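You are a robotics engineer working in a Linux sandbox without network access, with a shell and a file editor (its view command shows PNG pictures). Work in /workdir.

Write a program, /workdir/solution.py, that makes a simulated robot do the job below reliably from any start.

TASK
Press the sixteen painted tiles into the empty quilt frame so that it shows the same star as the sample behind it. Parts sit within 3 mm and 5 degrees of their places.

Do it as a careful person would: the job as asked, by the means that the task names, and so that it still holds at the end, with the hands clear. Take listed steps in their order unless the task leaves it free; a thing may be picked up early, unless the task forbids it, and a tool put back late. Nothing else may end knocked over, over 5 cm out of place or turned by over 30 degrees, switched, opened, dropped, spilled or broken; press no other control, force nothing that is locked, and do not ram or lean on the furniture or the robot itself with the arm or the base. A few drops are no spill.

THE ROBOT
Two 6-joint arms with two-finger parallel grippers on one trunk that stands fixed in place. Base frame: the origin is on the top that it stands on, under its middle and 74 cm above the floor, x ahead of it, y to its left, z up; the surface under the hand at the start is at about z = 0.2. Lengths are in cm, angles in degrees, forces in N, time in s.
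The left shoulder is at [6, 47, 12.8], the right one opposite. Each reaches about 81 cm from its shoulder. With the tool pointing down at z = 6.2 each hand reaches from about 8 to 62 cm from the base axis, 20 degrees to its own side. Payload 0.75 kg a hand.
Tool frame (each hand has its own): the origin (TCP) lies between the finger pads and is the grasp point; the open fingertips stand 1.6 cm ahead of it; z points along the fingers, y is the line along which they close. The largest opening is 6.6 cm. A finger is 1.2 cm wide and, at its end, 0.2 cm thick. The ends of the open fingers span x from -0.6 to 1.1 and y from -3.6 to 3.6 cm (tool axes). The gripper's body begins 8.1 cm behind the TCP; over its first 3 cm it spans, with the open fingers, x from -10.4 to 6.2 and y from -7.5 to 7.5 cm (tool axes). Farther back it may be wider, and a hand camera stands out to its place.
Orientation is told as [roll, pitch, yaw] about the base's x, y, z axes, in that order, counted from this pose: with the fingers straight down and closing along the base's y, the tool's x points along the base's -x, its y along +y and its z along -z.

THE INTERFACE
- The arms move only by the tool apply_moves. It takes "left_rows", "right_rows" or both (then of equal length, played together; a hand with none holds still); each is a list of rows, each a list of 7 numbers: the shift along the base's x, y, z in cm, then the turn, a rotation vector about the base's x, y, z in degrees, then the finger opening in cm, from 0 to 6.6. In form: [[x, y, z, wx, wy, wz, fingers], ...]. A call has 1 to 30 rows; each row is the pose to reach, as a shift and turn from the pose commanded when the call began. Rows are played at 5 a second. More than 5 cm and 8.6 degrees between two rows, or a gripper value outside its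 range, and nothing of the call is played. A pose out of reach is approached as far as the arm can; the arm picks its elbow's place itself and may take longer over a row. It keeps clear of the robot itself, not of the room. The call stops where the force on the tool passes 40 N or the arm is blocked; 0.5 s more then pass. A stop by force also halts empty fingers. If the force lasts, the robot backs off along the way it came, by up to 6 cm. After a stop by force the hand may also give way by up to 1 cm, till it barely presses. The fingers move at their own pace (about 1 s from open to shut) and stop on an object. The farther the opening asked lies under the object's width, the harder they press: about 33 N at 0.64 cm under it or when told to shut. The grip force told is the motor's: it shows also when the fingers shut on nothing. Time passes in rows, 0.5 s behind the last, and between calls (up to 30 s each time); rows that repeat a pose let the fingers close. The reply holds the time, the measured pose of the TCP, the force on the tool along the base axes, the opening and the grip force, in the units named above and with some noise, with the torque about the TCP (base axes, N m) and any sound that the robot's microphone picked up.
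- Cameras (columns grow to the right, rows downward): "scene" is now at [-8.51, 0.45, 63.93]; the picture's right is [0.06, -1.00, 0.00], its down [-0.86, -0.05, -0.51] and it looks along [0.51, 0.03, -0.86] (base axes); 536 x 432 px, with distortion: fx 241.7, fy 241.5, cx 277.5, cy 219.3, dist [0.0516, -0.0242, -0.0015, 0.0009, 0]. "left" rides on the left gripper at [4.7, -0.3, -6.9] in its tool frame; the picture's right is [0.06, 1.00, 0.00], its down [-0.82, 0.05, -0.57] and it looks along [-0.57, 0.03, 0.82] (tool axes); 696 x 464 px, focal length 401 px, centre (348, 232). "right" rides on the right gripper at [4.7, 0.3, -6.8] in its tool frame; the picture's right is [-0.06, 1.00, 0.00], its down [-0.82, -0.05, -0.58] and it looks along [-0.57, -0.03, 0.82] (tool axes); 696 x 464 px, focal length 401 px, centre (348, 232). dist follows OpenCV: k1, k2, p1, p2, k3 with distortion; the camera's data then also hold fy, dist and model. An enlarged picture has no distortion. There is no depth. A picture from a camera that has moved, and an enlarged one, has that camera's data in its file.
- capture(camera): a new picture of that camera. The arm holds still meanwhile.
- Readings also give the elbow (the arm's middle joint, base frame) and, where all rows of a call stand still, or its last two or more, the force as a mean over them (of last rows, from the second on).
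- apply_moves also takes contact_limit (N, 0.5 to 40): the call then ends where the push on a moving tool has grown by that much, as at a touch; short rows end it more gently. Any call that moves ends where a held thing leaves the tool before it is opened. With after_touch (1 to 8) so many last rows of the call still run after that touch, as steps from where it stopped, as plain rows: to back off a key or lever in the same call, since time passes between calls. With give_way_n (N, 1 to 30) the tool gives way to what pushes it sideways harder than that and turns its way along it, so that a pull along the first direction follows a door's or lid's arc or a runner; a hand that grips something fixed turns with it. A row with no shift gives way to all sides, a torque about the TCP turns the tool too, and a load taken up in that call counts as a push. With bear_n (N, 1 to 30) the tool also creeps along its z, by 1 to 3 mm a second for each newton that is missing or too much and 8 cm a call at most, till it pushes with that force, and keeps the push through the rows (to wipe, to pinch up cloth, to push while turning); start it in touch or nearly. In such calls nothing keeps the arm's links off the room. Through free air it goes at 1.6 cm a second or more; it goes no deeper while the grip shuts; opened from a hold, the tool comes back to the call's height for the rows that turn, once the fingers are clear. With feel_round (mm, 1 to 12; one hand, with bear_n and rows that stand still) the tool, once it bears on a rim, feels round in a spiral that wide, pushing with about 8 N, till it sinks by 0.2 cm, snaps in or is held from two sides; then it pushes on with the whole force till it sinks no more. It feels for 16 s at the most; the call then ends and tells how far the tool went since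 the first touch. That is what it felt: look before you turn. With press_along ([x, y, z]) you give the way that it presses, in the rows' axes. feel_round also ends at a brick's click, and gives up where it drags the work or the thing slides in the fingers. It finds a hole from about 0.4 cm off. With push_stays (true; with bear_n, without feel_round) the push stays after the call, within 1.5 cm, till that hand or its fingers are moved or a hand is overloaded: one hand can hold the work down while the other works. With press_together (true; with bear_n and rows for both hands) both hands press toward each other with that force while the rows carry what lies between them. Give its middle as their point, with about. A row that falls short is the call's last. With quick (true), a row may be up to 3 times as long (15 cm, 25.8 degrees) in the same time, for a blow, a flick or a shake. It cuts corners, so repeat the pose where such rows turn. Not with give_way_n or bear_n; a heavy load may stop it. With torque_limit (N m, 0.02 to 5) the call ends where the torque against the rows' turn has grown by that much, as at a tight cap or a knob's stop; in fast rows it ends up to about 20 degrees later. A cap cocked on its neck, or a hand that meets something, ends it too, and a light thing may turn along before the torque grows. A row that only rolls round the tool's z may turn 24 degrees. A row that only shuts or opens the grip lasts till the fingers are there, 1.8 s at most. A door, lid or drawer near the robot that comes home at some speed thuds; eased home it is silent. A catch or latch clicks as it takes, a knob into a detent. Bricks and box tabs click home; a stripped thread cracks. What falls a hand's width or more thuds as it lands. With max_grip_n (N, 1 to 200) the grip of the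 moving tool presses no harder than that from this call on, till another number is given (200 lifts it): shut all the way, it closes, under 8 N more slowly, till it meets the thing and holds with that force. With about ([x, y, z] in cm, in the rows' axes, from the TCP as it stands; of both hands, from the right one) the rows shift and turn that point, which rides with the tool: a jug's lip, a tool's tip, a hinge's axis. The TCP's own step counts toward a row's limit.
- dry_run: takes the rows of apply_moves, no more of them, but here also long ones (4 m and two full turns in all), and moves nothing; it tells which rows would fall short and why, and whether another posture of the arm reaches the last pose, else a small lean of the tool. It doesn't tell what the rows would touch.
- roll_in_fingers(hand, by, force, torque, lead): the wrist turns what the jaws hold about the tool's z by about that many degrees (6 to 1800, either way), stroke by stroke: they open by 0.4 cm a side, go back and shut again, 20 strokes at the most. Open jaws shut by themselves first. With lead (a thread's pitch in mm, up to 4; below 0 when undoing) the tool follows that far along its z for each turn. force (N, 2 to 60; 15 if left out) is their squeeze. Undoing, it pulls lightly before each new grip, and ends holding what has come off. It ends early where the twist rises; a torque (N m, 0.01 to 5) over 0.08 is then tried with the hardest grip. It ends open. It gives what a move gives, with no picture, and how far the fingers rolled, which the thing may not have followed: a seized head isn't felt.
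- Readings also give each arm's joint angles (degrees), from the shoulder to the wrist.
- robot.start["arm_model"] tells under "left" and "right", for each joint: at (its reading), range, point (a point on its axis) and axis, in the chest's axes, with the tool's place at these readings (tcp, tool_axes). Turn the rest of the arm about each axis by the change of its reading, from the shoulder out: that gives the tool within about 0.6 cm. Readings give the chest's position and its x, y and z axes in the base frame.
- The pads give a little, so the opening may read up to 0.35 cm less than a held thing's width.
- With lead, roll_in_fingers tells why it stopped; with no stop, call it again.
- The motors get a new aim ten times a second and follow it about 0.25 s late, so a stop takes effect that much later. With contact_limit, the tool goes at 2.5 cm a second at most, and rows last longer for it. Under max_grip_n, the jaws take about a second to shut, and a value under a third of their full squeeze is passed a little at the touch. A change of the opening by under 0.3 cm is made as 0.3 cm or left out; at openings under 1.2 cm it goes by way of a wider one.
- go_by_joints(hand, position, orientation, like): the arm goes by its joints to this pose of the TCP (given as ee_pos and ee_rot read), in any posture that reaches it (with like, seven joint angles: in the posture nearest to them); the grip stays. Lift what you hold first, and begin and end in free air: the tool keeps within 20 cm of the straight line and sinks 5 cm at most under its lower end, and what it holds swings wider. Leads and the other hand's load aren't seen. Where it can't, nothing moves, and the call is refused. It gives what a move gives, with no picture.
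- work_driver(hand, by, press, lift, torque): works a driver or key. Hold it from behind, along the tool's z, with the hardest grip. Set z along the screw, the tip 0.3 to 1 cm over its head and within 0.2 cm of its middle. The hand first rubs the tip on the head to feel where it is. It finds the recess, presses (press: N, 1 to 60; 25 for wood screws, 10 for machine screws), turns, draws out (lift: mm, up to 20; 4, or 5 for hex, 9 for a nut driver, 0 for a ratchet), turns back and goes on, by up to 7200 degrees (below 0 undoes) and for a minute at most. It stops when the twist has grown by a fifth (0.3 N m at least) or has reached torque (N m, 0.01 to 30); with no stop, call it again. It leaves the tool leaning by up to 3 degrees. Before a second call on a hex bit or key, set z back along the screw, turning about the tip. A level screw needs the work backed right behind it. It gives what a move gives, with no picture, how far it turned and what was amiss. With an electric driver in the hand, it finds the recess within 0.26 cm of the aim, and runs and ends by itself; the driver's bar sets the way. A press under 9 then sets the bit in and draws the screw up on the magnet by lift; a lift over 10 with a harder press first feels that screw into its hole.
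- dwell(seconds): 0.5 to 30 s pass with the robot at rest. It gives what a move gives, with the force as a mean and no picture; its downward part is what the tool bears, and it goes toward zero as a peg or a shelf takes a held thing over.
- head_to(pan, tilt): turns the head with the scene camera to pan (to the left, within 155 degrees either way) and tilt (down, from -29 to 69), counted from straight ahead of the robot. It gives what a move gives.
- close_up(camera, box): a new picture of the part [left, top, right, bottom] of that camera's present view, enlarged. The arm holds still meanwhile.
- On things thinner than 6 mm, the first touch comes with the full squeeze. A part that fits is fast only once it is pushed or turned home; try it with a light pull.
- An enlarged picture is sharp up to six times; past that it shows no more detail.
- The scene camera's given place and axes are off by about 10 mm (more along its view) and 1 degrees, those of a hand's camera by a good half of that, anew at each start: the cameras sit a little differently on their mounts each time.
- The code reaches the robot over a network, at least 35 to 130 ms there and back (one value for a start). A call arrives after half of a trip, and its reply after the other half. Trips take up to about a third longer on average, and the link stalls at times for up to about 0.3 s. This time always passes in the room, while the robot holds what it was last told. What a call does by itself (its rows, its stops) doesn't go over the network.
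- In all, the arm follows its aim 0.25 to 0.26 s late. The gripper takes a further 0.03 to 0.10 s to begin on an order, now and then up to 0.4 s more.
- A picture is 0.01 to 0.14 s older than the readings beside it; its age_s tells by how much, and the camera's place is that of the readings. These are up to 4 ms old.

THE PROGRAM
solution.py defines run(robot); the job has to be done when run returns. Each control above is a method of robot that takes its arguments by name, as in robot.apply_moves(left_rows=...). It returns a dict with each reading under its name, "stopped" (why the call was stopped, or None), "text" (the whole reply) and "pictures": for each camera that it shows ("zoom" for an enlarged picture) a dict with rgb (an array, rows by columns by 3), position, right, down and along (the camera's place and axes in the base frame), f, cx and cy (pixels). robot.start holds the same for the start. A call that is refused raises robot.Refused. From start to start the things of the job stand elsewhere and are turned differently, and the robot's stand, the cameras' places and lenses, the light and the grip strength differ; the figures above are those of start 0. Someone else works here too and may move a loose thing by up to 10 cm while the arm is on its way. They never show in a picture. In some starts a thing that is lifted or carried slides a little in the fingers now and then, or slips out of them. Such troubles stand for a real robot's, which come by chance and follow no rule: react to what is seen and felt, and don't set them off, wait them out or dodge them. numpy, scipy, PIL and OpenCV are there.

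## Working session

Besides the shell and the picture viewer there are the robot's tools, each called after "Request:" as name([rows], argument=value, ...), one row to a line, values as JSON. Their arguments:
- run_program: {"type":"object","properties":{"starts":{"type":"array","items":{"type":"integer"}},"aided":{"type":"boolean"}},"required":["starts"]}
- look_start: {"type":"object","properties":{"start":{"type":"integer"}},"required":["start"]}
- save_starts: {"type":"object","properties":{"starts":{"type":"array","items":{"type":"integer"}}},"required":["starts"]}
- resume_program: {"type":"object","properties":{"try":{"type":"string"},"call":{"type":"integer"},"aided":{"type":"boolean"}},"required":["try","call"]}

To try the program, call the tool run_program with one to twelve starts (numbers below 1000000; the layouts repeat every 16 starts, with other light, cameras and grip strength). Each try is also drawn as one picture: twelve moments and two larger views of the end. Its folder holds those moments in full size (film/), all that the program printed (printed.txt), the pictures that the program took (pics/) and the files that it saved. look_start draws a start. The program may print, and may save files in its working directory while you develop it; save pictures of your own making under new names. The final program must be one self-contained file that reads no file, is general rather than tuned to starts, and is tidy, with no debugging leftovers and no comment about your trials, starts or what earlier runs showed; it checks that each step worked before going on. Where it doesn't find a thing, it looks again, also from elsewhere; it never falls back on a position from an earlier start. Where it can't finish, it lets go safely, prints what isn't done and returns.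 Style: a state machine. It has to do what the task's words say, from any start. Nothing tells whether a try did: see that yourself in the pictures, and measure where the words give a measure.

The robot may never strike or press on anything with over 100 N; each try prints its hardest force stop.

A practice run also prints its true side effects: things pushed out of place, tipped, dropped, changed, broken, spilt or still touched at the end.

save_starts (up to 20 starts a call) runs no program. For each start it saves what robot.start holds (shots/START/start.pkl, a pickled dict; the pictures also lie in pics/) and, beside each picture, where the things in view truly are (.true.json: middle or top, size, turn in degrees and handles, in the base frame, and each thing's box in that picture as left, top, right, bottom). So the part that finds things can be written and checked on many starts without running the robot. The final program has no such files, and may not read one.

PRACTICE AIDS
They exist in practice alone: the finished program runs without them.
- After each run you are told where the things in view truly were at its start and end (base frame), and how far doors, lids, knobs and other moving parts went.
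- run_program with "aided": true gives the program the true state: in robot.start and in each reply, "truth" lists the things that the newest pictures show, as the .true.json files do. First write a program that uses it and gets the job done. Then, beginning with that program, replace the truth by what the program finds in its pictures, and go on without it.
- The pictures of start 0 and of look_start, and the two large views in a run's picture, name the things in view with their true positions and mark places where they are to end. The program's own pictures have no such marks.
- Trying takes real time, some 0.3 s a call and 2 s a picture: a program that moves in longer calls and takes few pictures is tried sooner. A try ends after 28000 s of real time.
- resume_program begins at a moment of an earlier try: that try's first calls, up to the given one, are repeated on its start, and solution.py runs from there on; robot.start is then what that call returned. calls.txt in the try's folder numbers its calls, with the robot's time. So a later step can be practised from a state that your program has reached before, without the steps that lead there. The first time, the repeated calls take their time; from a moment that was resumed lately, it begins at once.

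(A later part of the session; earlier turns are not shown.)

```bash
cd /workdir; cat src/a_geometry.py src/e_arm.py src/f_table.py; cat dev/trace.py dev/build.sh
```

```text
"""Press sixteen painted tiles into the quilt frame so that it shows the star of the sample.

The scene camera reads the sample and finds the frame and the tiles. The hand cameras then measure
each tile and each pocket relative to the fingers, because the arms' own readings are too coarse.
Lengths are in cm and angles in radians unless a name says otherwise; poses are 4 x 4 matrices.
"""
import itertools
from collections import Counter
from dataclasses import dataclass, field
from enum import Enum, auto

import cv2
import numpy as np
from scipy.ndimage import gaussian_filter1d
from scipy.optimize import linear_sum_assignment
from scipy.spatial.transform import Rotation

DEG = np.pi / 180
TILE, THICK = 4.6, 1.9
PITCH, POCKET, DEPTH = 6.4, 4.7, 0.66
FRAME_SIDE = 5 * PITCH - POCKET
FRAME_TOP = 1.55
CELLS = list(itertools.product(range(4), repeat=2))
SIDES = np.array([[1.0, 0, 0], [0, 1, 0], [-1, 0, 0], [0, -1, 0]])
UP = np.array([0.0, 0, 1])
TOOL_DOWN = np.diag([-1.0, 1, -1])


# ---------------------------------------------------------------- geometry

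def rot_x(a):
    c, s = np.cos(a), np.sin(a)
    return np.array([[1, 0, 0], [0, c, -s], [0, s, c]])


def rot_y(a):
    c, s = np.cos(a), np.sin(a)
    return np.array([[c, 0, s], [0, 1, 0], [-s, 0, c]])


def rot_z(a):
    c, s = np.cos(a), np.sin(a)
    return np.array([[c, -s, 0], [s, c, 0], [0, 0, 1]])


def rigid(turn=np.eye(3), place=(0, 0, 0)):
    pose = np.eye(4)
    pose[:3, :3], pose[:3, 3] = turn, place
    return pose


def shift(x=0.0, y=0.0, z=0.0):
    return rigid(place=(x, y, z))


def inverse(pose):
    return rigid(pose[:3, :3].T, -pose[:3, :3].T @ pose[:3, 3])


def apply(pose, points):
    return np.asarray(points) @ pose[:3, :3].T + pose[:3, 3]


def from_vector(vector):
    """The pose for a rotation vector followed by a shift."""
    return rigid(cv2.Rodrigues(np.array(vector[:3], float))[0], vector[3:6])


def to_vector(pose):
    return np.r_[Rotation.from_matrix(pose[:3, :3]).as_rotvec(), pose[:3, 3]]


def wrap(angle):
    return (angle + np.pi) % (2 * np.pi) - np.pi


def unit(vectors):
    return vectors / (np.linalg.norm(vectors, axis=-1, keepdims=True) + 1e-12)


def heading(pose):
    return np.arctan2(pose[1, 0], pose[0, 0])


def slope(pose):
    """The angle between a pose's z axis and the vertical."""
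    return np.arccos(np.clip(pose[2, 2], -1, 1))


def apart(one, other):
    """The distance and the angle between two poses."""
    step = to_vector(inverse(one) @ other)
    return np.linalg.norm(step[3:]), np.linalg.norm(step[:3])


def box_points(low, high, counts):
    return np.array(list(itertools.product(*map(np.linspace, low, high, counts))))


def box_gap(points, low, high):
    """How near points come to a box; below zero if one lies inside."""
    beyond = np.maximum(np.subtract(low, points), np.subtract(points, high))
    return (np.linalg.norm(np.maximum(beyond, 0), axis=1) + np.minimum(beyond.max(1), 0)).min()


def cell_centre(cell):
    """A pocket's middle in the frame's axes; rows count from the far side, columns from the left."""
    return np.array([(1.5 - cell[0]) * PITCH, (1.5 - cell[1]) * PITCH, 0.0])


def tile_corners():
    """The corners of a tile in its own axes, whose origin is the middle of its painted face.

    The corner (+x, +y) is the tip of the red, green or blue half."""
    return np.array([[x * TILE / 2, y * TILE / 2, z] for z in (0, -THICK)
                     for x, y in ((1, 1), (-1, 1), (-1, -1), (1, -1))])


# ---------------------------------------------------------------- the arms

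OPEN, SHUT = 6.6, 0.0
TOOL_ON_WRIST = np.array([[0.0, 0, 1], [0, 1, 0], [-1, 0, 0]])
WAIST, SHOULDER, ELBOW, TWIST, BEND, ROLL = range(6)
LOWEST = np.array([-165, -150, 22, -110, 12, -165]) * DEG
HIGHEST = np.array([165, -14, 156, 110, 118, 165]) * DEG


def within_limits(q, slack=0.0):
    return bool((q > LOWEST - slack).all() and (q < HIGHEST + slack).all())


class Interrupted(Exception):
    """A move ended early: the hand met something or lost what it held."""


class Linkage:
    """An arm's nominal kinematics: waist, shoulder, elbow and a wrist of twist, bend and roll."""

    def __init__(self, model, chest):
        points = np.array(model["point"], float)
        self.shoulder = points[1] + chest
        self.upper = np.linalg.norm(points[3] - points[1])
        self.fore = np.linalg.norm(points[5] - points[3])
        self.hand = np.linalg.norm(model["tcp"] - points[5])

    def forward(self, q):
        upper = rot_z(q[WAIST]) @ rot_y(q[SHOULDER])
        fore = upper @ rot_y(q[ELBOW])
        tool = fore @ rot_x(q[TWIST]) @ rot_y(q[BEND]) @ rot_x(q[ROLL]) @ TOOL_ON_WRIST
        return rigid(tool, self.shoulder + upper[:, 0] * self.upper + fore[:, 0] * self.fore + tool[:, 2] * self.hand)

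    def rows_between(self, start, goal, length, angle):
        """How many steps of at most this length and angle lie between two postures."""
        return max(np.divide(apart(self.forward(start), self.forward(goal)), (length, angle)))

    def load(self, q):
        """The shoulder's load, as a share of that with the arm held out level."""
        return (2 * self.upper * np.cos(q[SHOULDER]) + self.fore * np.cos(q[SHOULDER] + q[ELBOW])) \
            / (2 * self.upper + self.fore)

    def solve(self, pose):
        """The joint angles for a pose; out of reach, those of the stretched arm."""
        wrist = pose[:3, 3] - pose[:3, 2] * self.hand - self.shoulder
        waist = np.arctan2(wrist[1], wrist[0])
        cosine = (wrist @ wrist - self.upper ** 2 - self.fore ** 2) / (2 * self.upper * self.fore)
        elbow = np.arccos(np.clip(cosine, -1, 1))
        shoulder = -np.arctan2(wrist[2], np.hypot(*wrist[:2])) \
            - np.arctan2(self.fore * np.sin(elbow), self.upper + self.fore * np.cos(elbow))
        rest = (rot_z(waist) @ rot_y(shoulder + elbow)).T @ pose[:3, :3] @ TOOL_ON_WRIST.T
        return np.array([waist, shoulder, elbow, np.arctan2(rest[1, 0], -rest[2, 0]),
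                         np.arccos(np.clip(rest[0, 0], -1, 1)), np.arctan2(rest[0, 1], rest[0, 2])])


class Calibration:
    """Where the hand truly is for given motor angles: joint, base and tool offsets in a Kalman filter."""

    PRIOR = np.r_[np.array([1.5, 1.5, 1.5, 3, 3, 3]) * DEG, np.array([0.3, 0.3, 1.5]) * DEG, 2, 2, 0.5,
                  spread_of(0.6 * DEG, 0.2)]
    DRIFT = np.r_[np.full(6, 0.015 * DEG), np.zeros(12)]
    FLOOR = spread_of(0.07 * DEG, 0.02)

    def __init__(self, linkage):
        self.linkage = linkage
        self.covariance = np.diag(self.PRIOR ** 2)
        self.set(np.zeros(18))

    def set(self, state):
        self.state, self.base, self.tool = state, from_vector(state[6:12]), from_vector(state[12:])

    def pose(self, q):
        return self.base @ self.linkage.forward(q + self.state[:6]) @ self.tool

    def joints(self, pose):
        return self.linkage.solve(inverse(self.base) @ pose @ inverse(self.tool)) - self.state[:6]

    def learn(self, q, thing, seen, covariance):
        """Take in that a thing of known pose was seen at a pose in the tool's axes."""
        def miss(state):
            self.set(state)
            return to_vector(inverse(thing) @ self.pose(q) @ seen)

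        start, state = self.state, self.state
        prior = self.covariance + np.diag(self.DRIFT ** 2)
        for _ in range(3):
            base = miss(state)
            jacobian = np.array([(miss(state + step) - base) / 1e-4 for step in np.eye(18) * 1e-4]).T
            gain = prior @ jacobian.T @ np.linalg.inv(jacobian @ prior @ jacobian.T + covariance + np.diag(self.FLOOR ** 2))
            state = start - gain @ (base + jacobian @ (start - state))
        self.covariance = (np.eye(18) - gain @ jacobian) @ prior
        self.set(state)


class Arm:
    """One arm with its hand and camera.

    Each joint trails its command by up to a friction band. The arm keeps track of where in that
    band each command stands (its play) and leads the joints by it, so that they arrive."""

    def __init__(self, robot, name):
        self.robot, self.name = robot, name
        self.side = 1 if name == "left" else -1
        self.linkage = Linkage(robot.start["arm_model"][name], np.array(robot.start["chest position"], float))
        self.model = Calibration(self.linkage)
        self.friction = np.array([0.33, 0.9, 0.4, 0.12, 0.1, 0.3]) * DEG
        self.opening = OPEN
        self.tool_in_camera = None
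        self.take_readings(robot.start)
        self.aim, self.play = self.q, np.zeros(6)

    def take_readings(self, reply):
        turn = Rotation.from_euler("xyz", reply[self.name + "_ee_rot"], degrees=True).as_matrix()
        self.reading = rigid(turn @ TOOL_DOWN, reply[self.name + "_ee_pos"])
        self.q = self.linkage.solve(self.reading)
        self.width = reply[self.name + "_grip_width"]

    @property
    def pose(self):
        return self.model.pose(self.q)

    @property
    def holding(self):
        return self.opening == SHUT and self.width > 1

    def band(self, q):
        return self.friction * np.r_[1, max(self.linkage.load(q), 0.25), 1, 1, 1, 1]

    def send(self, commands, opening=None):
        """Play joint commands as rows."""
        self.opening = self.opening if opening is None else opening
        before = self.aim + self.play
        origin, poses = self.linkage.forward(before), []
        for command in commands:
            count = 1 + int(self.linkage.rows_between(before, command, 4.0, 7 * DEG))
            poses += [self.linkage.forward(q) for q in np.linspace(before, command, count + 1)[1:]]
            before = command
        while poses:
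            rows = []
            for pose in poses[:30]:
                turn = Rotation.from_matrix(pose[:3, :3] @ origin[:3, :3].T).as_rotvec(degrees=True)
                rows.append([float(v) for v in (*(pose[:3, 3] - origin[:3, 3]), *turn, self.opening)])
                if np.linalg.norm(turn) > 165:
                    break
            reply = self.robot.apply_moves(**{self.name + "_rows": rows})
            self.take_readings(reply)
            if reply["stopped"]:
                self.aim, self.play = self.q, np.zeros(6)
                raise Interrupted(reply["stopped"])
            origin, poses = poses[len(rows) - 1], poses[len(rows):]

    def follow(self, path, opening=None, touching=False):
        """Take the joints through a list of angles, each joint led by its friction band.

        When touching, the aim stays beyond where the hand has got to, so that it keeps pushing."""
        commands, play, before = [], self.play, self.aim
        for q in path:
            lead = np.where(np.abs(q - before) > 1e-5, np.sign(q - before) * self.band(q), play)
            if not commands and np.abs(lead - play).max() > 0.3 * DEG:
                commands.append(before + play + 0.85 * (lead - play))
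            commands.append(q + lead)
            before, play = q, lead
        start = self.q
        self.send(commands + commands[-1:], opening)
        if touching:
            self.aim, self.play = path[-1], play
        else:
            slid = np.abs(self.q - start) > 0.4 * DEG
            rest = np.clip(commands[-1] - self.q, -self.band(self.q), self.band(self.q))
            self.aim, self.play = self.q, np.where(slid, (rest + 2 * play) / 3, rest)

    def glide(self, pose, pace=0.8, opening=None, touching=False):
        """A short move to a pose, easing in at about pace cm a row."""
        goal = self.model.joints(pose)
        if not within_limits(goal, 8 * DEG) or np.abs(goal - self.aim).max() > 60 * DEG:
            raise Interrupted("the pose is out of reach")
        count = 1 + int(self.linkage.rows_between(self.aim, goal, pace, 3 * DEG))
        shares = 1 - (1 - np.arange(1, count + 1) / count) ** 1.5
        self.follow([self.aim + (goal - self.aim) * share for share in shares], opening, touching)

    def settle(self, pose, tolerance, pace=0.8):
        """Glide to a pose, and again while the readings miss it. Tells whether it got there."""
        for _ in range(3):
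            self.glide(pose, pace)
            distance, angle = apart(self.pose, pose)
            if distance < tolerance and angle < 1.5 * DEG:
                return True
        return distance < 2 * tolerance

    def rise(self, height):
        """Go straight up; where that is beyond reach, draw in toward the shoulder as well."""
        inward = unit((self.linkage.shoulder - self.pose[:3, 3]) * (1, 1, 0))
        poses = (rigid(place=height * UP + back * inward) @ self.pose for back in np.arange(0, 6, 0.5))
        self.glide(next((pose for pose in poses if self.model.joints(pose)[ELBOW] > 20 * DEG), self.pose))

    def relax(self):
        """Take back the push, so that the hand stays where it is when the fingers open."""
        command = self.aim + self.play
        q = self.q
        self.send([command + (q - command) * share for share in (0.5, 0.85, 1, 1)])
        self.aim, self.play = self.q, q - self.q

    def set_fingers(self, opening):
        self.send([self.aim + self.play], opening)

    def measure_friction(self):
        """Find each joint's band from the motion that is lost on turning back."""
        swing = np.array([1.2 * self.side, -1.8, 1.5, 1.2, 1.2, 1.5]) * DEG
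        middle, lags = self.aim + self.play, []
        for sign in (1, -1, 1, -1, 1, -1):
            command, goal = self.aim + self.play, middle + sign * swing
            self.send([command + (goal - command) * share for share in (0.4, 0.7, 0.9, 1, 1)])
            self.aim, self.play = self.q, goal - self.q
            lags.append(self.play * np.sign(sign * swing))
        self.friction *= np.clip(np.mean(lags, axis=0), 0.06 * DEG, 1.3 * DEG) / self.band(self.q)
        self.play = -np.sign(swing) * self.band(self.q)

    def look(self):
        return View(self.robot.capture(camera=self.name)["pictures"][self.name])

    @property
    def camera(self):
        return self.pose @ inverse(self.tool_in_camera)

    def fingers(self):
        return finger_bodies(self.tool_in_camera, self.width)


# ---------------------------------------------------------------- the table, and what to move where

GRIP_DEPTH = 1.0
APPROACH_OPENING, RELEASE_OPENING = 5.8, 5.5
HOVER = 5.0
RELAY_EFFORT = 9.0
LEANS = np.array([0, -10, 10, -19, 19, -27, 27]) * DEG
TIP = np.array([(TIP_FAR + TIP_NEAR) / 2, 0, TIP_Z])
HAND_POINTS = np.r_[box_points((-10.4, -7.5, -11.1), (6.2, 7.5, -8.1), (6, 5, 2)),
                    box_points((-6, -5, -21), (6, 5, -14), (3, 3, 2)),
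                    box_points((3, -2.5, -9), (8, 2.5, -5), (2, 2, 2))]
FINGER_POINTS = np.concatenate([finger_section(side, APPROACH_OPENING, back)
                                for side in (-1, 1) for back in (0, 0.5, 1, 1.6, 2.4, 3.2)])


def grasp_pose(side, lean):
    """The tool's pose in a tile's axes for a grip on two opposite sides, leaning along them."""
    turn = rot_z(side * 90 * DEG) @ rot_y(lean) @ TOOL_DOWN
    return rigid(turn, (0.5 * abs(np.sin(lean)) - GRIP_DEPTH) * UP - turn @ TIP)


GRASPS = [grasp_pose(side, lean) for side in range(4) for lean in LEANS]
LEAN_EFFORTS = np.tile((LEANS / (16 * DEG)) ** 2, 4)


@dataclass
class Job:
    """One tile's move to a pocket, or to a free spot on the table if cell is None."""
    tile: Tile
    arm: Arm
    grasp: np.ndarray
    target: np.ndarray
    cell: tuple = None


class Table:
    """What is known of the frame, the sample and the tiles, and how the hands can get at them."""

    def __init__(self):
        self.frame = self.board = self.pattern = None
        self.loose, self.filled = [], set()
        self.setbacks = []

    def seat(self, cell):
        """The pose of the tile that belongs in a pocket, when it is home."""
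        return self.frame @ rigid(rot_z(self.pattern[cell][1]), cell_centre(cell) + (THICK - DEPTH) * UP)

    def seated_poses(self):
        """The filled pockets' tiles, in the frame's axes."""
        return [inverse(self.frame) @ self.seat(cell) for cell in self.filled]

    def open_cells(self):
        return [cell for cell in CELLS if cell not in self.filled]

    def pocket_under(self, tile):
        """The pocket that a tile sits in with the sample's colour and turn, pressed home or not."""
        for cell in CELLS:
            off = inverse(self.seat(cell)) @ tile.pose
            if tile.colour == self.pattern[cell][0] and np.abs(off[:2, 3]).max() < 0.22 and off[2, 3] < 0.45 \
                    and abs(heading(off)) < 3.5 * DEG and slope(off) < 7 * DEG:
                return cell
        return None

    def over_frame(self, place, margin=0.0):
        return np.abs(apply(inverse(self.frame), place)[:2]).max() < FRAME_SIDE / 2 + margin

    def on_sample(self, eye, place):
        """Whether the sight line from an eye to a place meets the sample's tiles."""
        eye, place = apply(inverse(self.board), [eye, place])
        return np.abs((eye + (place - eye) * eye[2] / (eye[2] - place[2]))[:2]).max() < 2 * PITCH

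    def clear_height(self, without=None):
        """A height at which a carried tile or the fingertips pass over everything."""
        tops = [apply(tile.pose, tile_corners())[:, 2].max() for tile in self.loose if tile is not without]
        return max(tops + [FRAME_TOP + THICK - DEPTH]) + 2.0

    def hand_gap(self, arm, pose):
        """How near the hand's body comes to the head's post, the arm's base, the sample or the work."""
        points = apply(pose, HAND_POINTS)
        gaps = [np.hypot(*points[:, :2].T).min() - 4.5, points[:, 2].min() - 3.5,
                np.hypot(*(points - arm.linkage.shoulder)[:, :2].T).min() - 7.5]
        if self.board is not None:
            gaps.append(box_gap(apply(inverse(self.board), points), (-16, -14.5, -25), (21, 14.5, 0)))
        return min(gaps)

    def finger_gap(self, pose, without):
        """How near the open fingers come to the table, the frame or any tile but one."""
        points, half = apply(pose, FINGER_POINTS), FRAME_SIDE / 2
        poses = [tile.pose for tile in self.loose if tile is not without] + [self.seat(cell) for cell in self.filled]
        gaps = [box_gap(apply(inverse(other), points), (-TILE / 2, -TILE / 2, -THICK), (TILE / 2, TILE / 2, 0))
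                for other in poses if np.linalg.norm(other[:3, 3] - pose[:3, 3]) < 10]
        rim = box_gap(apply(inverse(self.frame), points), (-half, -half, -5), (half, half, 0))
        return min(gaps + [rim + 0.35 * self.over_frame(pose[:3, 3], -1), points[:, 2].min()])

    def effort(self, arm, pose, without=None):
        """How awkward it is to grip or let go with the tool at a pose; infinite where it can't be done."""
        q = arm.model.joints(shift(z=HOVER) @ pose)
        if not within_limits(q, -5 * DEG) or not within_limits(arm.model.joints(pose), -5 * DEG):
            return np.inf
        hand, fingers = self.hand_gap(arm, pose), self.finger_gap(pose, without)
        if hand < 0.5 or fingers < 0.05:
            return np.inf
        outside = np.abs(apply(pose, HAND_POINTS)[:, :2]).max(0) - (56, 52)
        failures = sum(distance < 2 and angle < 25 * DEG and 1 + (angle < 6 * DEG)
                       for distance, angle in (apart(pose, failed) for failed in self.setbacks))
        return (max(0, 48 - q[ELBOW] / DEG) / 13) ** 2 + max(0, abs(q[ROLL]) / DEG - 140) / 20 \
            + max(0, 3 - hand) ** 2 / 2 + (max(0, 0.6 - fingers) / 0.22) ** 2 \
            + 0.2 * outside.clip(0).sum() + 3 * failures

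    def efforts(self, arms, pose, without=None):
        """The effort for each arm and grasp of a tile at a pose."""
        return np.array([[self.effort(arm, pose @ grasp, without) for grasp in GRASPS] for arm in arms]) \
            + LEAN_EFFORTS / 2

    def is_free(self, place, without, room):
        return all(np.linalg.norm((tile.place - place)[:2]) > room for tile in self.loose if tile is not without)

    def covers(self, cell, without):
        """Whether a loose tile, other than the given one, lies in the way of a pocket."""
        return any(self.over_frame(tile.place, 1.5) and np.linalg.norm((tile.place - self.seat(cell)[:3, 3])[:2]) < 7
                   for tile in self.loose if tile is not without)

    def free_spots(self, without):
        """Bare places on the table round the frame, the nearest to the robot's middle line first."""
        places = [place for place in box_points((13, -33, THICK), (40, 33, THICK), (10, 23, 1))
                  if not self.over_frame(place, 5) and self.is_free(place, without, 8)]
        return sorted(places, key=lambda place: abs(place[1]) + 0.4 * place[0])

    def next_job(self, arms, last_arm):
        """The easiest move in the best matching of the loose tiles to the open pockets."""
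        cells, tiles = self.open_cells(), self.loose
        picks = [self.efforts(arms, tile.pose, tile) for tile in tiles]
        puts = {}
        costs = np.full((len(cells), len(tiles)), 1000.0)
        for (i, cell), (j, tile) in itertools.product(enumerate(cells), enumerate(tiles)):
            if tile.colour == self.pattern[cell][0]:
                if cell not in puts or self.over_frame(tile.place, 3):
                    puts[cell, tile] = self.efforts(arms, self.seat(cell), tile)
                puts[cell, tile] = puts[cell, tile] if (cell, tile) in puts else puts[cell]
                if not self.over_frame(tile.place, 3):
                    puts[cell] = puts[cell, tile]
                costs[i, j] = min((picks[j] + puts[cell, tile]).min(), RELAY_EFFORT) + 5 * (1 - tile.support) \
                    - 20 * (self.pocket_under(tile) == cell)
        pairs = [(cells[i], tiles[j], picks[j]) for i, j in zip(*linear_sum_assignment(costs)) if costs[i, j] < 1000]
        switch = np.array([[2.0 * (arm is not last_arm)] for arm in arms])
        direct, relayed = [], []
        for cell, tile, pick in pairs:
            total = pick + puts[cell, tile] + (np.inf if self.covers(cell, tile) else 0)
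            a, g = np.unravel_index(total.argmin(), total.shape)
            job = Job(tile, arms[a], GRASPS[g], self.seat(cell), cell)
            if total[a, g] < RELAY_EFFORT:
                direct.append((total[a, g] + switch[a, 0] - 10 * self.over_frame(tile.place), job))
            else:
                relayed.append((total[a, g], job, pick))
        if direct:
            return min(direct, key=lambda option: option[0])[1]
        for total, job, pick in sorted(relayed, key=lambda option: option[2].min()):
            effort, relay = self.relay(arms, job, pick)
            if effort + 2 < total:
                return relay
            if np.isfinite(total):
                return job
        return None

    def relay(self, arms, job, pick):
        """The easiest move to a spot on the table from which the tile can go on to its pocket."""
        put = self.efforts(arms, job.target, job.tile)
        best = (np.inf, None)
        for count, place in enumerate(self.free_spots(job.tile)):
            for turn in np.arange(3) * 30 * DEG:
                efforts = self.efforts(arms, rigid(rot_z(turn), place), job.tile)
                for quarter in range(4):
                    there = np.roll(efforts, -quarter * len(LEANS), axis=1)
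                    total = pick + there + (there + put).min()
                    a, g = np.unravel_index(total.argmin(), total.shape)
                    if total[a, g] < best[0]:
                        spot = rigid(rot_z(turn + quarter * 90 * DEG), place)
                        best = (total[a, g], Job(job.tile, arms[a], GRASPS[g], spot))
            if best[0] < count / 6:
                break
        return best

    def route(self, arm, goal):
        """The joint angles along a clear way to a pose: straight, or turning the hand in the open."""
        routes = []
        for detour in (0, 0.5, 1):
            poses = sweep(arm, goal, detour)
            path = np.array([arm.model.joints(pose) for pose in poses])
            beyond = np.maximum(LOWEST - path, path - HIGHEST).clip(0).max() / DEG
            jump = np.abs(np.diff(np.r_[[arm.q], path], axis=0)).max() > 45 * DEG
            gaps = [self.hand_gap(arm, pose) for pose in [arm.pose] + poses]
            tight = max(0, min(2.5, gaps[0], gaps[-1]) - 0.2 - min(gaps))
            routes.append((beyond + 100 * jump + 3 * tight + 0.1 * detour, list(path)))
        return min(routes, key=lambda route: route[0])[1]


def sweep(arm, goal, detour):
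    """Tool poses from the present one to a goal, turning the way that the roll joint allows.

    The way bends toward the open space beside the frame by the share detour, and turns there."""
    start = arm.pose

    def bearing(place):
        return np.arctan2(*(place - arm.linkage.shoulder)[1::-1])

    change = arm.model.joints(goal) - arm.q
    turn, by_joints = goal[:3, :3] @ start[:3, :3].T, change[WAIST] - change[ROLL]
    yaw = by_joints + wrap(np.arctan2(turn[1, 0] - turn[0, 1], turn[0, 0] + turn[1, 1]) - by_joints)
    lean = Rotation.from_matrix(start[:3, :3].T @ rot_z(-yaw) @ goal[:3, :3]).as_rotvec()
    first, last = start[:3, 3], goal[:3, 3]
    roll = yaw - bearing(last) + bearing(first)
    knots = [np.r_[place + share * ((28, 22 * arm.side, place[2]) - place), turned]
             for place, share, turned in ((first, 0, 0), (first, detour, 0), (last, detour, 1), (last, 0, 1))]
    poses = []
    for one, other in zip(knots, knots[1:]):
        angle = (other[3] - one[3]) * np.hypot(roll, np.linalg.norm(lean))
        angle = np.hypot(angle, bearing(other[:3]) - bearing(one[:3]))
        rows = max(np.linalg.norm(other[:3] - one[:3]) / 2.5, angle / (5 * DEG))
        for share in np.linspace(0, 1, int(rows) + 3)[1:] if rows > 0.01 else ():
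            *place, turned = one + (other - one) * (1 - (1 - share) ** 1.3)
            swing = rot_z(bearing(np.array(place)) - bearing(first) + turned * roll)
            poses.append(rigid(swing @ start[:3, :3] @ Rotation.from_rotvec(turned * lean).as_matrix(), place))
    return poses or [goal]




import time as _time
np.set_printoptions(precision=2,suppress=True,linewidth=200)
_F=open('trace.txt','w',buffering=1); _U=spread_of(DEG,1); _S={'t':0,'n':0,'p':0}
def _log(*a): print(*a,file=_F)
class _Spy:
    def __init__(s,r): s.r=r; s.start=r.start; s.Refused=r.Refused
    def __getattr__(s,n):
        def f(**k):
            _S['n']+=1
            try: out=getattr(s.r,n)(**k)
            except s.r.Refused as e: _log('   REFUSED',n,e); raise
            if out.get('time'): _S['t']=out['time']
            if out.get('stopped'): _log('   STOPPED',out['stopped'])
            for l in out.get('text','').split('\n'):
                if n=='apply_moves' and not l.startswith(('left_','right_','chest','head','time','right joints','left joints','stops so far')): _log('   TEXT',l[:200])
            _S['last']=out
            return out
        return f
def _wrap(cls,name,after):
    old=getattr(cls,name)
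    def new(self,*a,**k):
        r=old(self,*a,**k); after(self,r,*a,**k); return r
    setattr(cls,name,new)
def _state(name):
    old=getattr(Quilter,name)
    def new(self):
        _log(f'{name.upper()} t={_S["t"]:.0f} call={_S["n"]}'); self._in=name; t=_time.process_time()
        try: r=old(self)
        except Interrupted as e: _log('   INTERRUPTED',e); raise
        T=self.table; j=self.job
        if name=='survey':
            _log('  frame',T.frame is not None and to_vector(T.frame)/_U,'board',T.board is not None and to_vector(T.board)/_U,'filled',len(T.filled),'doubts',dict(self.doubts))
            _log('  loose',len(T.loose),' '.join(f'{x.colour[0]}({x.place[0]:.0f},{x.place[1]:.0f},{x.place[2]:.1f}|{x.support:.1f})' for x in T.loose))
        if name=='calibrate': _log('  friction',self.arm.friction/DEG,'offsets',self.arm.model.state[:6]/DEG)
        if name=='plan' and j: _log(f'  job {j.arm.name} {j.tile.colour} {j.tile.place} -> {j.cell or j.target[:3,3]} lean {180-slope(j.grasp)/DEG:.0f} effort {T.effort(j.arm,j.tile.pose@j.grasp,j.tile):.1f}+{T.effort(j.arm,j.target@j.grasp,j.tile):.1f} cpu {_time.process_time()-t:.1f}')
        if name=='release' and j.cell: _log('  lies',to_vector(inverse(j.target)@j.tile.pose)/_U)
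        return r
    setattr(Quilter,name,new)
for _s in State:
    if _s is not State.DONE: _state(_s.name.lower())
_ff=fit_frame
def fit_frame(view,guess,*a,**k):
    f=_ff(view,guess,*a,**k); _S['ff']=(f.support,f.count,to_vector(inverse(guess)@f.pose)/_U); return f
_wrap(Quilter,'sight_frame',lambda s,r,*a,**k:_log('  frame',r,round(_S['ff'][0],2),*_S['ff'][1:]))
_fn=find_near_tiles
def find_near_tiles(view,camera,hidden,exp):
    r=_fn(view,camera,hidden,exp)
    near=[t for t in r if np.linalg.norm(t.place-exp.place)<3]
    _log('  tiles',len(r),*[f'{t.support:.2f} {to_vector(inverse(exp.pose)@t.pose)/_U} z={t.place[2]:.2f}' for t in near]); return r
_wrap(Quilter,'sight_held',lambda s,r,*a:_log('  held',r,to_vector(s.job.grasp@s.held)/_U,s.arm.width))
_Q=[]
def _moved(arm,r,path,opening=None,touching=False):
    q=_Q[0]
    if q._in=='insert' and q.held is not None: _log('    ',to_vector(q.underside())/_U)
    elif q._in=='press' and touching: _log('     press',round((arm.pose-q.job.target@shift(z=GRIP_DEPTH)@q.job.grasp)[2,3],2),_S['last'][arm.name+'_contact_force'])
    else:
        e=(arm.pose-arm.model.pose(path[-1]))[:3,3]
        if np.linalg.norm(e)>.5: _log('     miss',e,len(path))
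_wrap(Arm,'follow',_moved)
def run(robot):
    _Q.append(Quilter(_Spy(robot))); _Q[0].run()
#!/bin/bash
cd /workdir; cat src/[a-z]_*.py $1 > solution.py; python3 -m py_compile solution.py
```

```bash
cd /workdir; cat src/b_edges.py src/c_models.py src/d_tiles.py; grep -E "^[A-Z]" runs/013_start0/trace.txt | awk '{print $1}' | sort | uniq -c; tail -20 runs/013_start0/trace.txt
```

```text
# ---------------------------------------------------------------- pictures and edge fitting

class View:
    """A picture without distortion and its pinhole camera."""

    def __init__(self, picture):
        self.rgb = np.asarray(picture["rgb"], np.float32)
        axes = np.array([picture["right"], picture["down"], picture["along"]], float).T
        self.pose = rigid(Rotation.from_matrix(axes).as_matrix(), picture["position"])
        self.focal = float(picture["f"])
        self.centre = np.array([picture["cx"], picture["cy"]], float) - 0.5

    def project(self, points):
        """The pixels of points given in the camera's axes."""
        return points[..., :2] / np.maximum(points[..., 2:], 0.3) * self.focal + self.centre

    def rays(self, pixels):
        flat = (np.asarray(pixels, float) - self.centre) / self.focal
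        return np.concatenate([flat, np.ones_like(flat[..., :1])], axis=-1)

    def contains(self, pixels, margin=0):
        size = np.array(self.rgb.shape[1::-1])
        return ((pixels >= margin) & (pixels <= size - 1 - margin)).all(axis=-1)

    def sample(self, pixels, image=None):
        image = self.rgb if image is None else image
        flat = np.asarray(pixels, np.float32).reshape(-1, 2)
        grid = np.resize(flat, (len(flat) // 1024 + 1, 1024, 2))
        values = cv2.remap(image, grid, None, cv2.INTER_LINEAR, borderMode=cv2.BORDER_REPLICATE)
        return values.reshape(-1, *image.shape[2:])[:len(flat)].reshape(*pixels.shape[:-1], *image.shape[2:])

    def mask(self, bodies, grow=0):
        """The pixels hidden by convex bodies, each given by its corners in the camera's axes."""
        mask = np.zeros(self.rgb.shape[:2], np.uint8)
        for corners in bodies:
            if corners[:, 2].max() > 1:
                pixels = np.clip(self.project(corners), -8000, 8000).round().astype(np.int32)
                cv2.fillConvexPoly(mask, cv2.convexHull(pixels), 1)
        return cv2.dilate(mask, np.ones((2 * grow + 1,) * 2, np.uint8)) if grow else mask


@dataclass
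class Edges:
    """Points on a model's edges, with each edge's direction and the way off the face it bounds."""
    points: np.ndarray
    along: np.ndarray
    outward: np.ndarray

    @staticmethod
    def of(segments, spacing):
        """Edges from (start, end, outward) triples."""
        rows = []
        for start, end, outward in segments:
            start, end = np.array(start, float), np.array(end, float)
            count = max(2, round(np.linalg.norm(end - start) / spacing))
            rows += [(start + (end - start) * (i + 0.5) / count, end - start, outward) for i in range(count)]
        points, along, outward = (np.array(column, float) for column in zip(*rows))
        return Edges(points, unit(along), unit(outward))

    def __getitem__(self, chosen):
        return Edges(self.points[chosen], self.along[chosen], self.outward[chosen])

    def __len__(self):
        return len(self.points)

    def in_picture(self, view, pose):
        """Each point's pixel, its outward normal in the picture and the pixels per cm that way."""
        pixels = view.project(apply(pose, self.points))
        along = unit(view.project(apply(pose, self.points + 0.01 * self.along)) - pixels)
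        normals = along[:, ::-1] * (-1, 1)
        scale = ((view.project(apply(pose, self.points + 0.01 * self.outward)) - pixels) * normals).sum(1) * 100
        return pixels, normals * np.sign(scale)[:, None], np.abs(scale)


def profiles(view, pixels, normals, reach):
    """The colours across edges, at half-pixel steps from -reach to reach."""
    steps = np.arange(-np.ceil(reach) - 3, np.ceil(reach) + 3.01, 0.5)
    line = pixels[:, None] + normals[:, None] * steps[None, :, None]
    along = (normals[:, ::-1] * (-1, 1))[:, None]
    return steps, sum(view.sample(line + k * along) for k in (-1.2, 0, 1.2)) / 3, line


def peaks(steps, strength, allowed):
    """The sub-pixel place and height of each row's highest allowed peak (height 0 if it has none)."""
    inner = strength[:, 1:-1]
    is_peak = (inner >= strength[:, :-2]) & (inner > strength[:, 2:]) & (allowed[:, 1:-1] > 0)
    best = np.where(is_peak, inner * allowed[:, 1:-1], -1).argmax(1)
    rows = np.arange(len(best))
    before, at, after = (strength[rows, best + k] for k in range(3))
    fraction = np.clip(0.5 * (before - after) / np.minimum(before - 2 * at + after, -1e-6), -1, 1)
    return steps[best + 1] + 0.5 * fraction, np.where(is_peak[rows, best], at, 0)


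def find_steps(view, pixels, normals, reach, hidden=None, sign=-1):
    """Where the brightness falls (or, with sign 1, rises) outward near the given pixels."""
    steps, colours, line = profiles(view, pixels, normals, reach.max())
    strength = sign * 2 * gaussian_filter1d(colours.mean(2), 1.6, axis=1, order=1)
    allowed = (np.abs(steps) <= reach[:, None]) & view.contains(line, 3)
    if hidden is not None:
        allowed &= view.sample(line, hidden) == 0
    offsets, heights = peaks(steps, strength, allowed * (1 - 0.4 * np.abs(steps) / (reach[:, None] + 1)))
    return offsets, heights > 3.5


def solve_pose(view, pose, points, targets, normals, noise, prior, spread):
    """The pose that puts model points on their found edges, with outliers weighted down.

    The pose is drawn toward a prior pose by its spread (six numbers, in the model's axes).
    Returns the pose, the points' misses in pixels and the pose's covariance."""
    for _ in range(6):
        seen = apply(pose, points)
        misses = ((view.project(seen) - targets) * normals).sum(1)
        by_point = np.c_[normals, -(normals * seen[:, :2]).sum(1) / seen[:, 2]] * view.focal / seen[:, 2:]
        by_point = by_point @ pose[:3, :3]
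        jacobian = np.c_[np.cross(points, by_point), by_point]
        weights = 1 / (1 + (misses / noise) ** 2) ** 2 / (2 * noise) ** 2
        information = jacobian.T @ (jacobian * weights[:, None]) + np.diag(spread ** -2.0)
        pull = jacobian.T @ (weights * misses) + to_vector(inverse(prior) @ pose) / spread ** 2
        pose = pose @ from_vector(-np.linalg.solve(information, pull))
    misses = ((view.project(apply(pose, points)) - targets) * normals).sum(1)
    return pose, misses, np.linalg.inv(information)


def spread_of(turn, place):
    return np.r_[np.ones(3) * turn, np.ones(3) * place]


@dataclass
class Fit:
    """A model's pose in a camera's axes, the share of its edges that were found, and the covariance."""
    pose: np.ndarray
    support: float
    count: int = 0
    covariance: np.ndarray = field(default_factory=lambda: np.eye(6))


# ---------------------------------------------------------------- fingers, frame and tiles in a picture

TIP_Z, TIP_FAR, TIP_NEAR, TIP_THICK = 1.64, -0.175, 0.82, 0.2
FLARE_FAR, FLARE_NEAR, FLARE_OUT = 0.174, 0.251, 0.265


def finger_section(side, opening, back):
    """The four corners of a finger's cross-section at a distance back from its tip (tool axes)."""
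    inner, outer = opening / 2, opening / 2 + TIP_THICK + FLARE_OUT * back
    return np.array([[x, side * y, TIP_Z - back] for y in (inner, outer)
                     for x in (TIP_FAR - FLARE_FAR * back, TIP_NEAR + FLARE_NEAR * back)])


def finger_bodies(tool, opening):
    """Both fingers as convex bodies, in the axes in which the tool's pose is given."""
    return [apply(tool, np.r_[finger_section(side, opening, 0), finger_section(side, opening, 6.5),
                              finger_section(side, opening, 6.5) + (0.6, side * 0.6, 0)]) for side in (-1, 1)]


def finger_edges(opening):
    """The outline of both fingertips as the hand's camera sees it."""
    segments = []
    for side in (-1, 1):
        tip, low, high = (finger_section(side, opening, back) for back in (0, 0.25, 2.2))
        segments += [(tip[0] + (0.12, 0, 0), tip[1] - (0.12, 0, 0), (0, 0, 1)),
                     (low[0], high[0], (-1, 0, 0)), (low[3], high[3], (1, 0, 0))]
    return Edges.of(segments, 0.07)


def fit_fingers(view, guess, opening):
    """The tool's pose in its own camera's axes, from the dark outline of the open fingers."""
    edges = finger_edges(opening)
    lightness = np.log(view.rgb.max(2) + 10)
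    dark = np.median(lightness[view.mask(finger_bodies(guess, opening)) > 0])
    clear = np.clip((lightness - dark - 0.45) / 0.3, 0, 1).astype(np.float32)
    across, deep = np.arange(-1.3, 1.31, 0.1), np.arange(-2.4, 2.41, 0.15)
    shifts = np.array(list(itertools.product(across, across, deep)))
    _, normals, _ = edges[::3].in_picture(view, guess)
    pixels = view.project(apply(guess, edges.points[::3]) + shifts[:, None])
    scores = (view.sample(pixels + 4 * normals, clear) - view.sample(pixels - 4 * normals, clear)).mean(1)
    pose = rigid(place=shifts[scores.argmax()]) @ guess
    for reach in (7, 5, 3, 2):
        pixels, normals, _ = edges.in_picture(view, pose)
        offsets, found = find_steps(view, pixels, normals, np.full(len(edges), reach), sign=1)
        targets = pixels + normals * offsets[:, None]
        pose, misses, covariance = solve_pose(view, pose, edges.points[found], targets[found], normals[found],
                                              reach / 2, guess, spread_of(0.3 * DEG, 0.7))
    good = int((np.abs(misses) < 1).sum())
    return Fit(pose, good / len(edges), good, covariance)


def square_edges(centre, side, outward_sign, spacing):
    """The edges of a level square, short of its corners."""
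    segments = []
    for normal in SIDES:
        middle, along = centre + normal * side / 2, np.cross(UP, normal) * (side / 2 - 0.3)
        segments.append((middle - along, middle + along, normal * outward_sign))
    return Edges.of(segments, spacing)


def join_edges(parts):
    return Edges(*(np.concatenate([getattr(part, name) for part in parts])
                   for name in ("points", "along", "outward")))


RIM_EDGES = square_edges(np.zeros(3), FRAME_SIDE, 1, 0.3)
POCKET_EDGES = {cell: square_edges(cell_centre(cell), POCKET, -1, 0.3) for cell in CELLS}


def fit_frame(view, guess, spread, reach, empty, bodies=(), tiles=()):
    """The frame's pose in the camera's axes, from those edges of its cream top that face away.

    reach is how far off (cm) the guess may be. bodies (camera's axes) and tiles (poses in the
    frame's axes) hide parts of it; of the pockets only the empty ones count."""
    model = join_edges([RIM_EDGES] + [POCKET_EDGES[cell] for cell in empty])
    pose, result = guess, Fit(guess, 0.0)
    for stage in [r for r in (2.2, 1.2, 0.6, 0.3) if r < reach * 1.5] + [0.15, 0.08]:
        hidden = view.mask(list(bodies) + [apply(pose @ tile, tile_corners()[:4]) for tile in tiles], 4)
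        eye = inverse(pose)[:3, 3]
        edges = model[(((eye - model.points) * model.outward).sum(1) < 0) & (apply(pose, model.points)[:, 2] > 3)]
        pixels, _, _ = edges.in_picture(view, pose)
        edges = edges[view.contains(pixels, 6) & (view.sample(pixels, hidden) == 0)]
        if len(edges) < 12:
            return Fit(guess, 0.0)
        pixels, normals, scale = edges.in_picture(view, pose)
        reaches = np.clip(stage * scale, 2, 70)
        offsets, found = find_steps(view, pixels, normals, reaches, hidden)
        targets = pixels + normals * offsets[:, None]
        noise = np.maximum(reaches[found] / 3, 0.6) if stage > 0.1 else np.full(found.sum(), 0.6)
        pose, misses, covariance = solve_pose(view, pose, edges.points[found], targets[found], normals[found],
                                              noise, guess, spread)
        good = int((np.abs(misses) < 1).sum())
        result = Fit(pose, good / len(edges), good, covariance)
    return result


COLOURS = ("red", "green", "blue")
PAINT = 4.465


def log_colours(rgb):
    """log(R/G), log(B/G) and log brightness, which keep paints apart under any light."""
    logs = np.log(np.maximum(rgb, 0) + 4)
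    return np.stack([logs[..., 0] - logs[..., 1], logs[..., 2] - logs[..., 1], logs.max(-1)], -1)


def is_colour(rgb, name):
    red, blue, light = np.moveaxis(log_colours(rgb), -1, 0)
    lit = light > np.log(38)
    if name == "red":
        return lit & (red > 0.7) & (blue > -0.33)
    if name == "green":
        return lit & (red < -0.23) & (blue < -0.12) & (blue > -0.6)
    if name == "blue":
        return lit & (blue - red > 0.38) & (red < -0.03) & (blue > 0.15)
    if name == "yellow":
        return lit & (blue < -0.68) & (red > 0.05) & (red < 0.44)
    if name == "wood":
        return lit & (blue < -0.33) & (blue > -0.8) & (red > 0.1) & (red < 0.42)
    return (light > np.log(85)) & (red > -0.12) & (red < 0.2) & (blue > -0.3) & (blue < 0.06)


def partner(colour):
    return "yellow" if colour == "blue" else "cream"


TILE_EDGES = join_edges([square_edges(np.zeros(3), PAINT, 1, 0.16),
                         Edges.of([((-1.9, 1.9, 0), (1.9, -1.9, 0), (-1, -1, 0))], 0.2)])
ON_COLOUR = TILE_EDGES.points[:, :2].sum(1) > -0.01
HALF_POINTS = np.array([[x, y, 0] for x in np.linspace(-1.2, 1.9, 9) for y in np.linspace(-1.2, 1.9, 9)
                        if x + y > 0.6])


def paint_share(view, pose, colour, hidden=None):
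    """How much of what can be seen of a tile's two halves has the right paint, and their colours."""
    shares, paints = [], []
    for name, points in ((colour, HALF_POINTS), (partner(colour), -HALF_POINTS)):
        pixels = view.project(apply(pose, points))
        pixels = pixels[view.contains(pixels)]
        if hidden is not None and len(pixels):
            pixels = pixels[view.sample(pixels, hidden) == 0]
        seen = view.sample(pixels) if len(pixels) > 3 else np.zeros((1, 3))
        right = is_colour(seen, name)
        shares.append(right.mean())
        paints.append(np.percentile(seen[right], 60, axis=0) if right.any() else None)
    return min(shares), paints


def find_paint_ends(view, pixels, normals, reach, paints, hidden):
    """Where each given paint ends outward near the given pixels."""
    steps, colours, line = profiles(view, pixels, normals, reach.max() + 2)
    strength = 2 * np.linalg.norm(gaussian_filter1d(colours, 1.5, axis=1, order=1), axis=2)
    unlike = (log_colours(colours) - log_colours(paints)[:, None]) / (0.2, 0.17, 0.35)
    alike = np.exp(-0.5 * (unlike ** 2).sum(2))
    inside = np.minimum(np.roll(alike, 5, axis=1), np.roll(alike, 8, axis=1))
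    outside = np.minimum(np.roll(alike, -3, axis=1), np.roll(alike, -6, axis=1))
    allowed = (np.abs(steps) <= reach[:, None]) & view.contains(line, 3) & (inside > 0.12)
    if hidden is not None:
        allowed &= view.sample(line, hidden) == 0
    offsets, heights = peaks(steps, strength, allowed * (inside + 0.3) * (1.1 - outside))
    return offsets, heights > 6


def fit_tile(view, guess, spread, reach, colour, hidden=None):
    """A tile's pose in the camera's axes, from the outline and the diagonal of its painted face."""
    pose, result = guess, Fit(guess, 0.0)
    for stage in [r for r in (1.2, 0.7, 0.35) if r < reach * 1.5] + [0.15, 0.07]:
        _, paints = paint_share(view, pose, colour, hidden)
        pixels, normals, scale = TILE_EDGES.in_picture(view, pose)
        shown = view.contains(pixels, 6)
        if hidden is not None:
            shown &= view.sample(pixels - 3 * normals, hidden) == 0
        if paints[0] is None or paints[1] is None or shown.sum() < 30:
            return Fit(guess, 0.0)
        pixels, normals, reaches = pixels[shown], normals[shown], np.clip(stage * scale[shown], 1.8, 60)
        offsets, found = find_paint_ends(view, pixels, normals, reaches,
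                                         np.where(ON_COLOUR[shown, None], *paints), hidden)
        targets = pixels + normals * offsets[:, None]
        noise = np.maximum(reaches[found] / 2.5, 0.7) if stage > 0.1 else np.full(found.sum(), 0.7)
        pose, misses, covariance = solve_pose(view, pose, TILE_EDGES.points[shown][found], targets[found],
                                              normals[found], noise, guess, spread)
        good = int((np.abs(misses) < 1).sum())
        result = Fit(pose, good / max(shown.sum(), 70), good, covariance)
    result.support *= min(1.0, paint_share(view, pose, colour, hidden)[0] / 0.8)
    return result


def coloured_triangles(view, least_area=60):
    """The red, green and blue triangles of a picture as (colour, three corner pixels)."""
    smooth = cv2.GaussianBlur(view.rgb, (0, 0), 0.9)
    triangles = []
    for colour in COLOURS:
        mask = cv2.morphologyEx(is_colour(smooth, colour).astype(np.uint8), cv2.MORPH_OPEN, np.ones((2, 2), np.uint8))
        for outline in cv2.findContours(mask, cv2.RETR_EXTERNAL, cv2.CHAIN_APPROX_NONE)[0]:
            area = cv2.contourArea(outline)
            if area < least_area or not view.contains(outline[:, 0], 1).all():
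                continue
            enclosed, corners = cv2.minEnclosingTriangle(cv2.convexHull(outline).astype(np.float32))
            if area > 0.74 * enclosed:
                triangles.append((colour, corners[:, 0].astype(float)))
    return triangles


def on_level(view, camera, pixels, height):
    """Where the rays through pixels meet a level plane."""
    rays = view.rays(pixels) @ camera[:3, :3].T
    return camera[:3, 3] + rays * ((height - camera[2, 3]) / np.minimum(rays[..., 2:], -1e-3))


def tile_on_level(view, camera, corners, height):
    """The pose of a level tile whose coloured half has these corner pixels, and that half's size."""
    points = on_level(view, camera, corners, height)
    opposite = np.linalg.norm(np.roll(points, 1, 0) - np.roll(points, 2, 0), axis=1)
    tip, one, other = np.roll(points, -opposite.argmax(), 0)
    middle, diagonal = (one + other) / 2, unit(one - other)
    toward = np.cross(UP, diagonal) * np.sign(np.cross(UP, diagonal) @ (tip - middle))
    size = np.sqrt(abs(np.cross(one - tip, other - tip)[2]))
    return rigid(rot_z(np.arctan2(toward[1], toward[0]) - 45 * DEG), middle), size


@dataclass(eq=False)
class Tile:
    """A tile and its pose in the base frame."""
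    colour: str
    pose: np.ndarray
    support: float = 1.0

    @property
    def place(self):
        return self.pose[:3, 3]


def find_tiles(view, camera):
    """The face-up tiles in a distant picture, each fitted as lying on the table."""
    tiles = []
    for colour, corners in coloured_triangles(view):
        pose, size = tile_on_level(view, camera, corners, THICK)
        if 0.6 < size / PAINT < 1.4:
            spread = np.array([1 * DEG, 1 * DEG, 8 * DEG, 0.5, 0.5, 0.1])
            fits = [fit_tile(view, inverse(camera) @ pose, spread * (lean, lean, 1, 1, 1, 1), 0.7, colour)
                    for lean in (1, 15)]
            fit = fits[1] if fits[1].support > fits[0].support + 0.2 else fits[0]
            if fit.support > 0.45:
                tiles.append(Tile(colour, camera @ fit.pose, fit.support))
    return tiles


def find_near_tiles(view, camera, hidden, expected):
    """The tiles in a hand's picture, however they lie; one expected tile is also sought directly."""
    guesses = [(expected.colour, expected.pose, reach) for reach in (0.35, 1.2)]
    for colour, corners in coloured_triangles(view, 1500):
        size = tile_on_level(view, camera, corners, THICK)[1]
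        height = camera[2, 3] - (camera[2, 3] - THICK) * PAINT / max(size, 1)
        guesses.append((colour, tile_on_level(view, camera, corners, height)[0], 0.7))
    tiles = []
    for colour, pose, reach in guesses:
        for lean in (2 * DEG, 15 * DEG):
            spread = np.array([lean, lean, 8 * DEG, 1, 1, 0.8])
            fit = fit_tile(view, inverse(camera) @ pose, spread, reach, colour, hidden)
            if fit.support > 0.5:
                tiles.append(Tile(colour, camera @ fit.pose, fit.support))
            if fit.support > 0.75:
                break
    return distinct(tiles)


def distinct(tiles):
    """The best sighting of each tile."""
    kept = []
    for tile in sorted(tiles, key=lambda tile: -tile.support):
        if all(np.linalg.norm(tile.place - other.place) > 2 for other in kept):
            kept.append(tile)
    return kept


def search_frame(view, camera):
    """A first guess at the frame's pose in the base frame, by matching its grid to a plan view."""
    step = 0.3
    xs, ys = np.arange(5, 70, step), np.arange(-40, 40, step)
    plan = np.stack([*np.meshgrid(xs, ys, indexing="ij"), np.full((len(xs), len(ys)), FRAME_TOP)], -1)
    plan = view.sample(view.project(apply(inverse(camera), plan)), view.rgb[..., 1].copy())
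    axis = np.arange(-52, 53) * step
    grid = np.stack(np.meshgrid(axis, axis, indexing="ij"), -1)
    best = (0.0, None)
    for turn in np.arange(-44, 45, 2) * DEG:
        local = grid @ rot_z(turn)[:2, :2]
        on_wall = (np.abs((local + PITCH / 2) % PITCH - PITCH / 2) < (PITCH - POCKET) / 2).any(-1)
        pattern = on_wall & (np.abs(local) < FRAME_SIDE / 2).all(-1)
        _, score, _, (j, i) = cv2.minMaxLoc(cv2.matchTemplate(plan, pattern.astype(np.float32), cv2.TM_CCOEFF_NORMED))
        if score > best[0]:
            best = (score, rigid(rot_z(turn), (xs[i + 52], ys[j + 52], FRAME_TOP)))
    return best[1] if best[0] > 0.35 else None


def sample_lattice(centres, seed, legs):
    """The picture-to-lattice homography grown from one tile, and the lattice places of its members."""
    to_lattice = np.linalg.inv(np.r_[np.c_[legs * PITCH / TILE, seed], [[0, 0, 1]]])
    for radius in (1.3, 2.3, 3.3, 3.3):
        places = cv2.perspectiveTransform(centres[None], to_lattice)[0]
        members = (np.abs(places - places.round()).max(1) < 0.28) & (np.abs(places).max(1) < radius)
        if members.sum() < 6:
            return None, np.zeros((0, 2))
        to_lattice = cv2.findHomography(centres[members], places[members].round())[0]
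        if to_lattice is None:
            return None, np.zeros((0, 2))
    return to_lattice, places[members].round()


def read_sample(view, camera, frame):
    """The sample's pattern as {cell: (colour, turn)} and its board's pose, or None if unreadable."""
    halves = []
    for _, corners in coloured_triangles(view):
        local = apply(inverse(frame), on_level(view, camera, corners.mean(0), THICK))
        if local[0] > FRAME_SIDE / 2:
            opposite = np.linalg.norm(np.roll(corners, 1, 0) - np.roll(corners, 2, 0), axis=1)
            tip, one, other = np.roll(corners, -opposite.argmax(), 0)
            across, down = sorted((one - tip, other - tip), key=lambda leg: abs(unit(leg)[1]))
            halves.append(((one + other) / 2, np.c_[across * np.sign(across[0]), down * np.sign(down[1])] * 1.04))
    centres = np.array([centre for centre, _ in halves])
    lattices = [sample_lattice(centres, *half) for half in halves]
    lattices = [(h, places) for h, places in lattices if len(places) >= 12 and (np.ptp(places, axis=0) == 3).all()]
    if not lattices:
        return None
    to_lattice, places = max(lattices, key=lambda lattice: len(lattice[1]))

    def pixels_of(points):
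        lattice = places.min(0) + 1.5 - points[:, 1::-1] / PITCH
        return cv2.perspectiveTransform(lattice[None], np.linalg.inv(to_lattice))[0]

    pattern = {}
    for cell in CELLS:
        readings = []
        for turn in np.arange(4) * 90 * DEG:
            half = HALF_POINTS @ rot_z(turn).T
            one, other = (view.sample(pixels_of(cell_centre(cell) + sign * half)) for sign in (1, -1))
            readings += [(min(is_colour(one, colour).mean(), is_colour(other, partner(colour)).mean()), colour, turn)
                         for colour in COLOURS]
        runner_up, best = sorted(readings)[-2:]
        if best[0] < 0.65 or best[0] - runner_up[0] < 0.15:
            return None
        pattern[cell] = best[1:]
    points = np.array([cell_centre(cell) for cell in CELLS])
    _, turn, place = cv2.solvePnP(points, view.rays(pixels_of(points))[:, :2].copy(), np.eye(3), None,
                                  flags=cv2.SOLVEPNP_IPPE)
    return pattern, camera @ from_vector(np.r_[turn.ravel(), place.ravel()])


     16 APPROACH
      2 CALIBRATE
     16 CARRY
      1 FINISH
     16 GRIP
     16 INSERT
     18 PLAN
     16 PRESS
     16 RELEASE
      2 SURVEY
INSERT t=826 call=456
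     [-6.1   5.99 -0.23  0.   -0.35  0.56]
     [-6.78  6.89  0.1  -0.53 -0.38  1.17]
     [-6.91  6.63 -0.21 -0.21 -0.33  0.09]
     [-7.48  7.   -0.47  0.05  0.02  0.1 ]
     [-1.08  0.71  0.03  0.06  0.01 -0.54]
     [-0.88  0.42  0.15 -0.01 -0.06 -0.63]
RELEASE t=838 call=462
  frame True 0.77 129 [ 0.2  -0.03  0.06 -0.02 -0.02 -0.03]
  tiles 3 0.96 [-0.85  0.91 -0.01  0.02 -0.09 -0.  ] z=2.79
  lies [-0.85  0.91 -0.01  0.02 -0.09 -0.  ]
PRESS t=842 call=466
     press 0.09 [5.2, 4.1, 15.5]
PLAN t=851 call=471
SURVEY t=851 call=471
     miss [0.24 0.22 1.46] 31
  frame [ 0.    0.    0.21 36.66  2.81  1.55] board [ -7.17 -63.71  -8.94  63.75  -3.68  14.1 ] filled 16 doubts {}
  loose 0 
PLAN t=860 call=478
FINISH t=860 call=478
```

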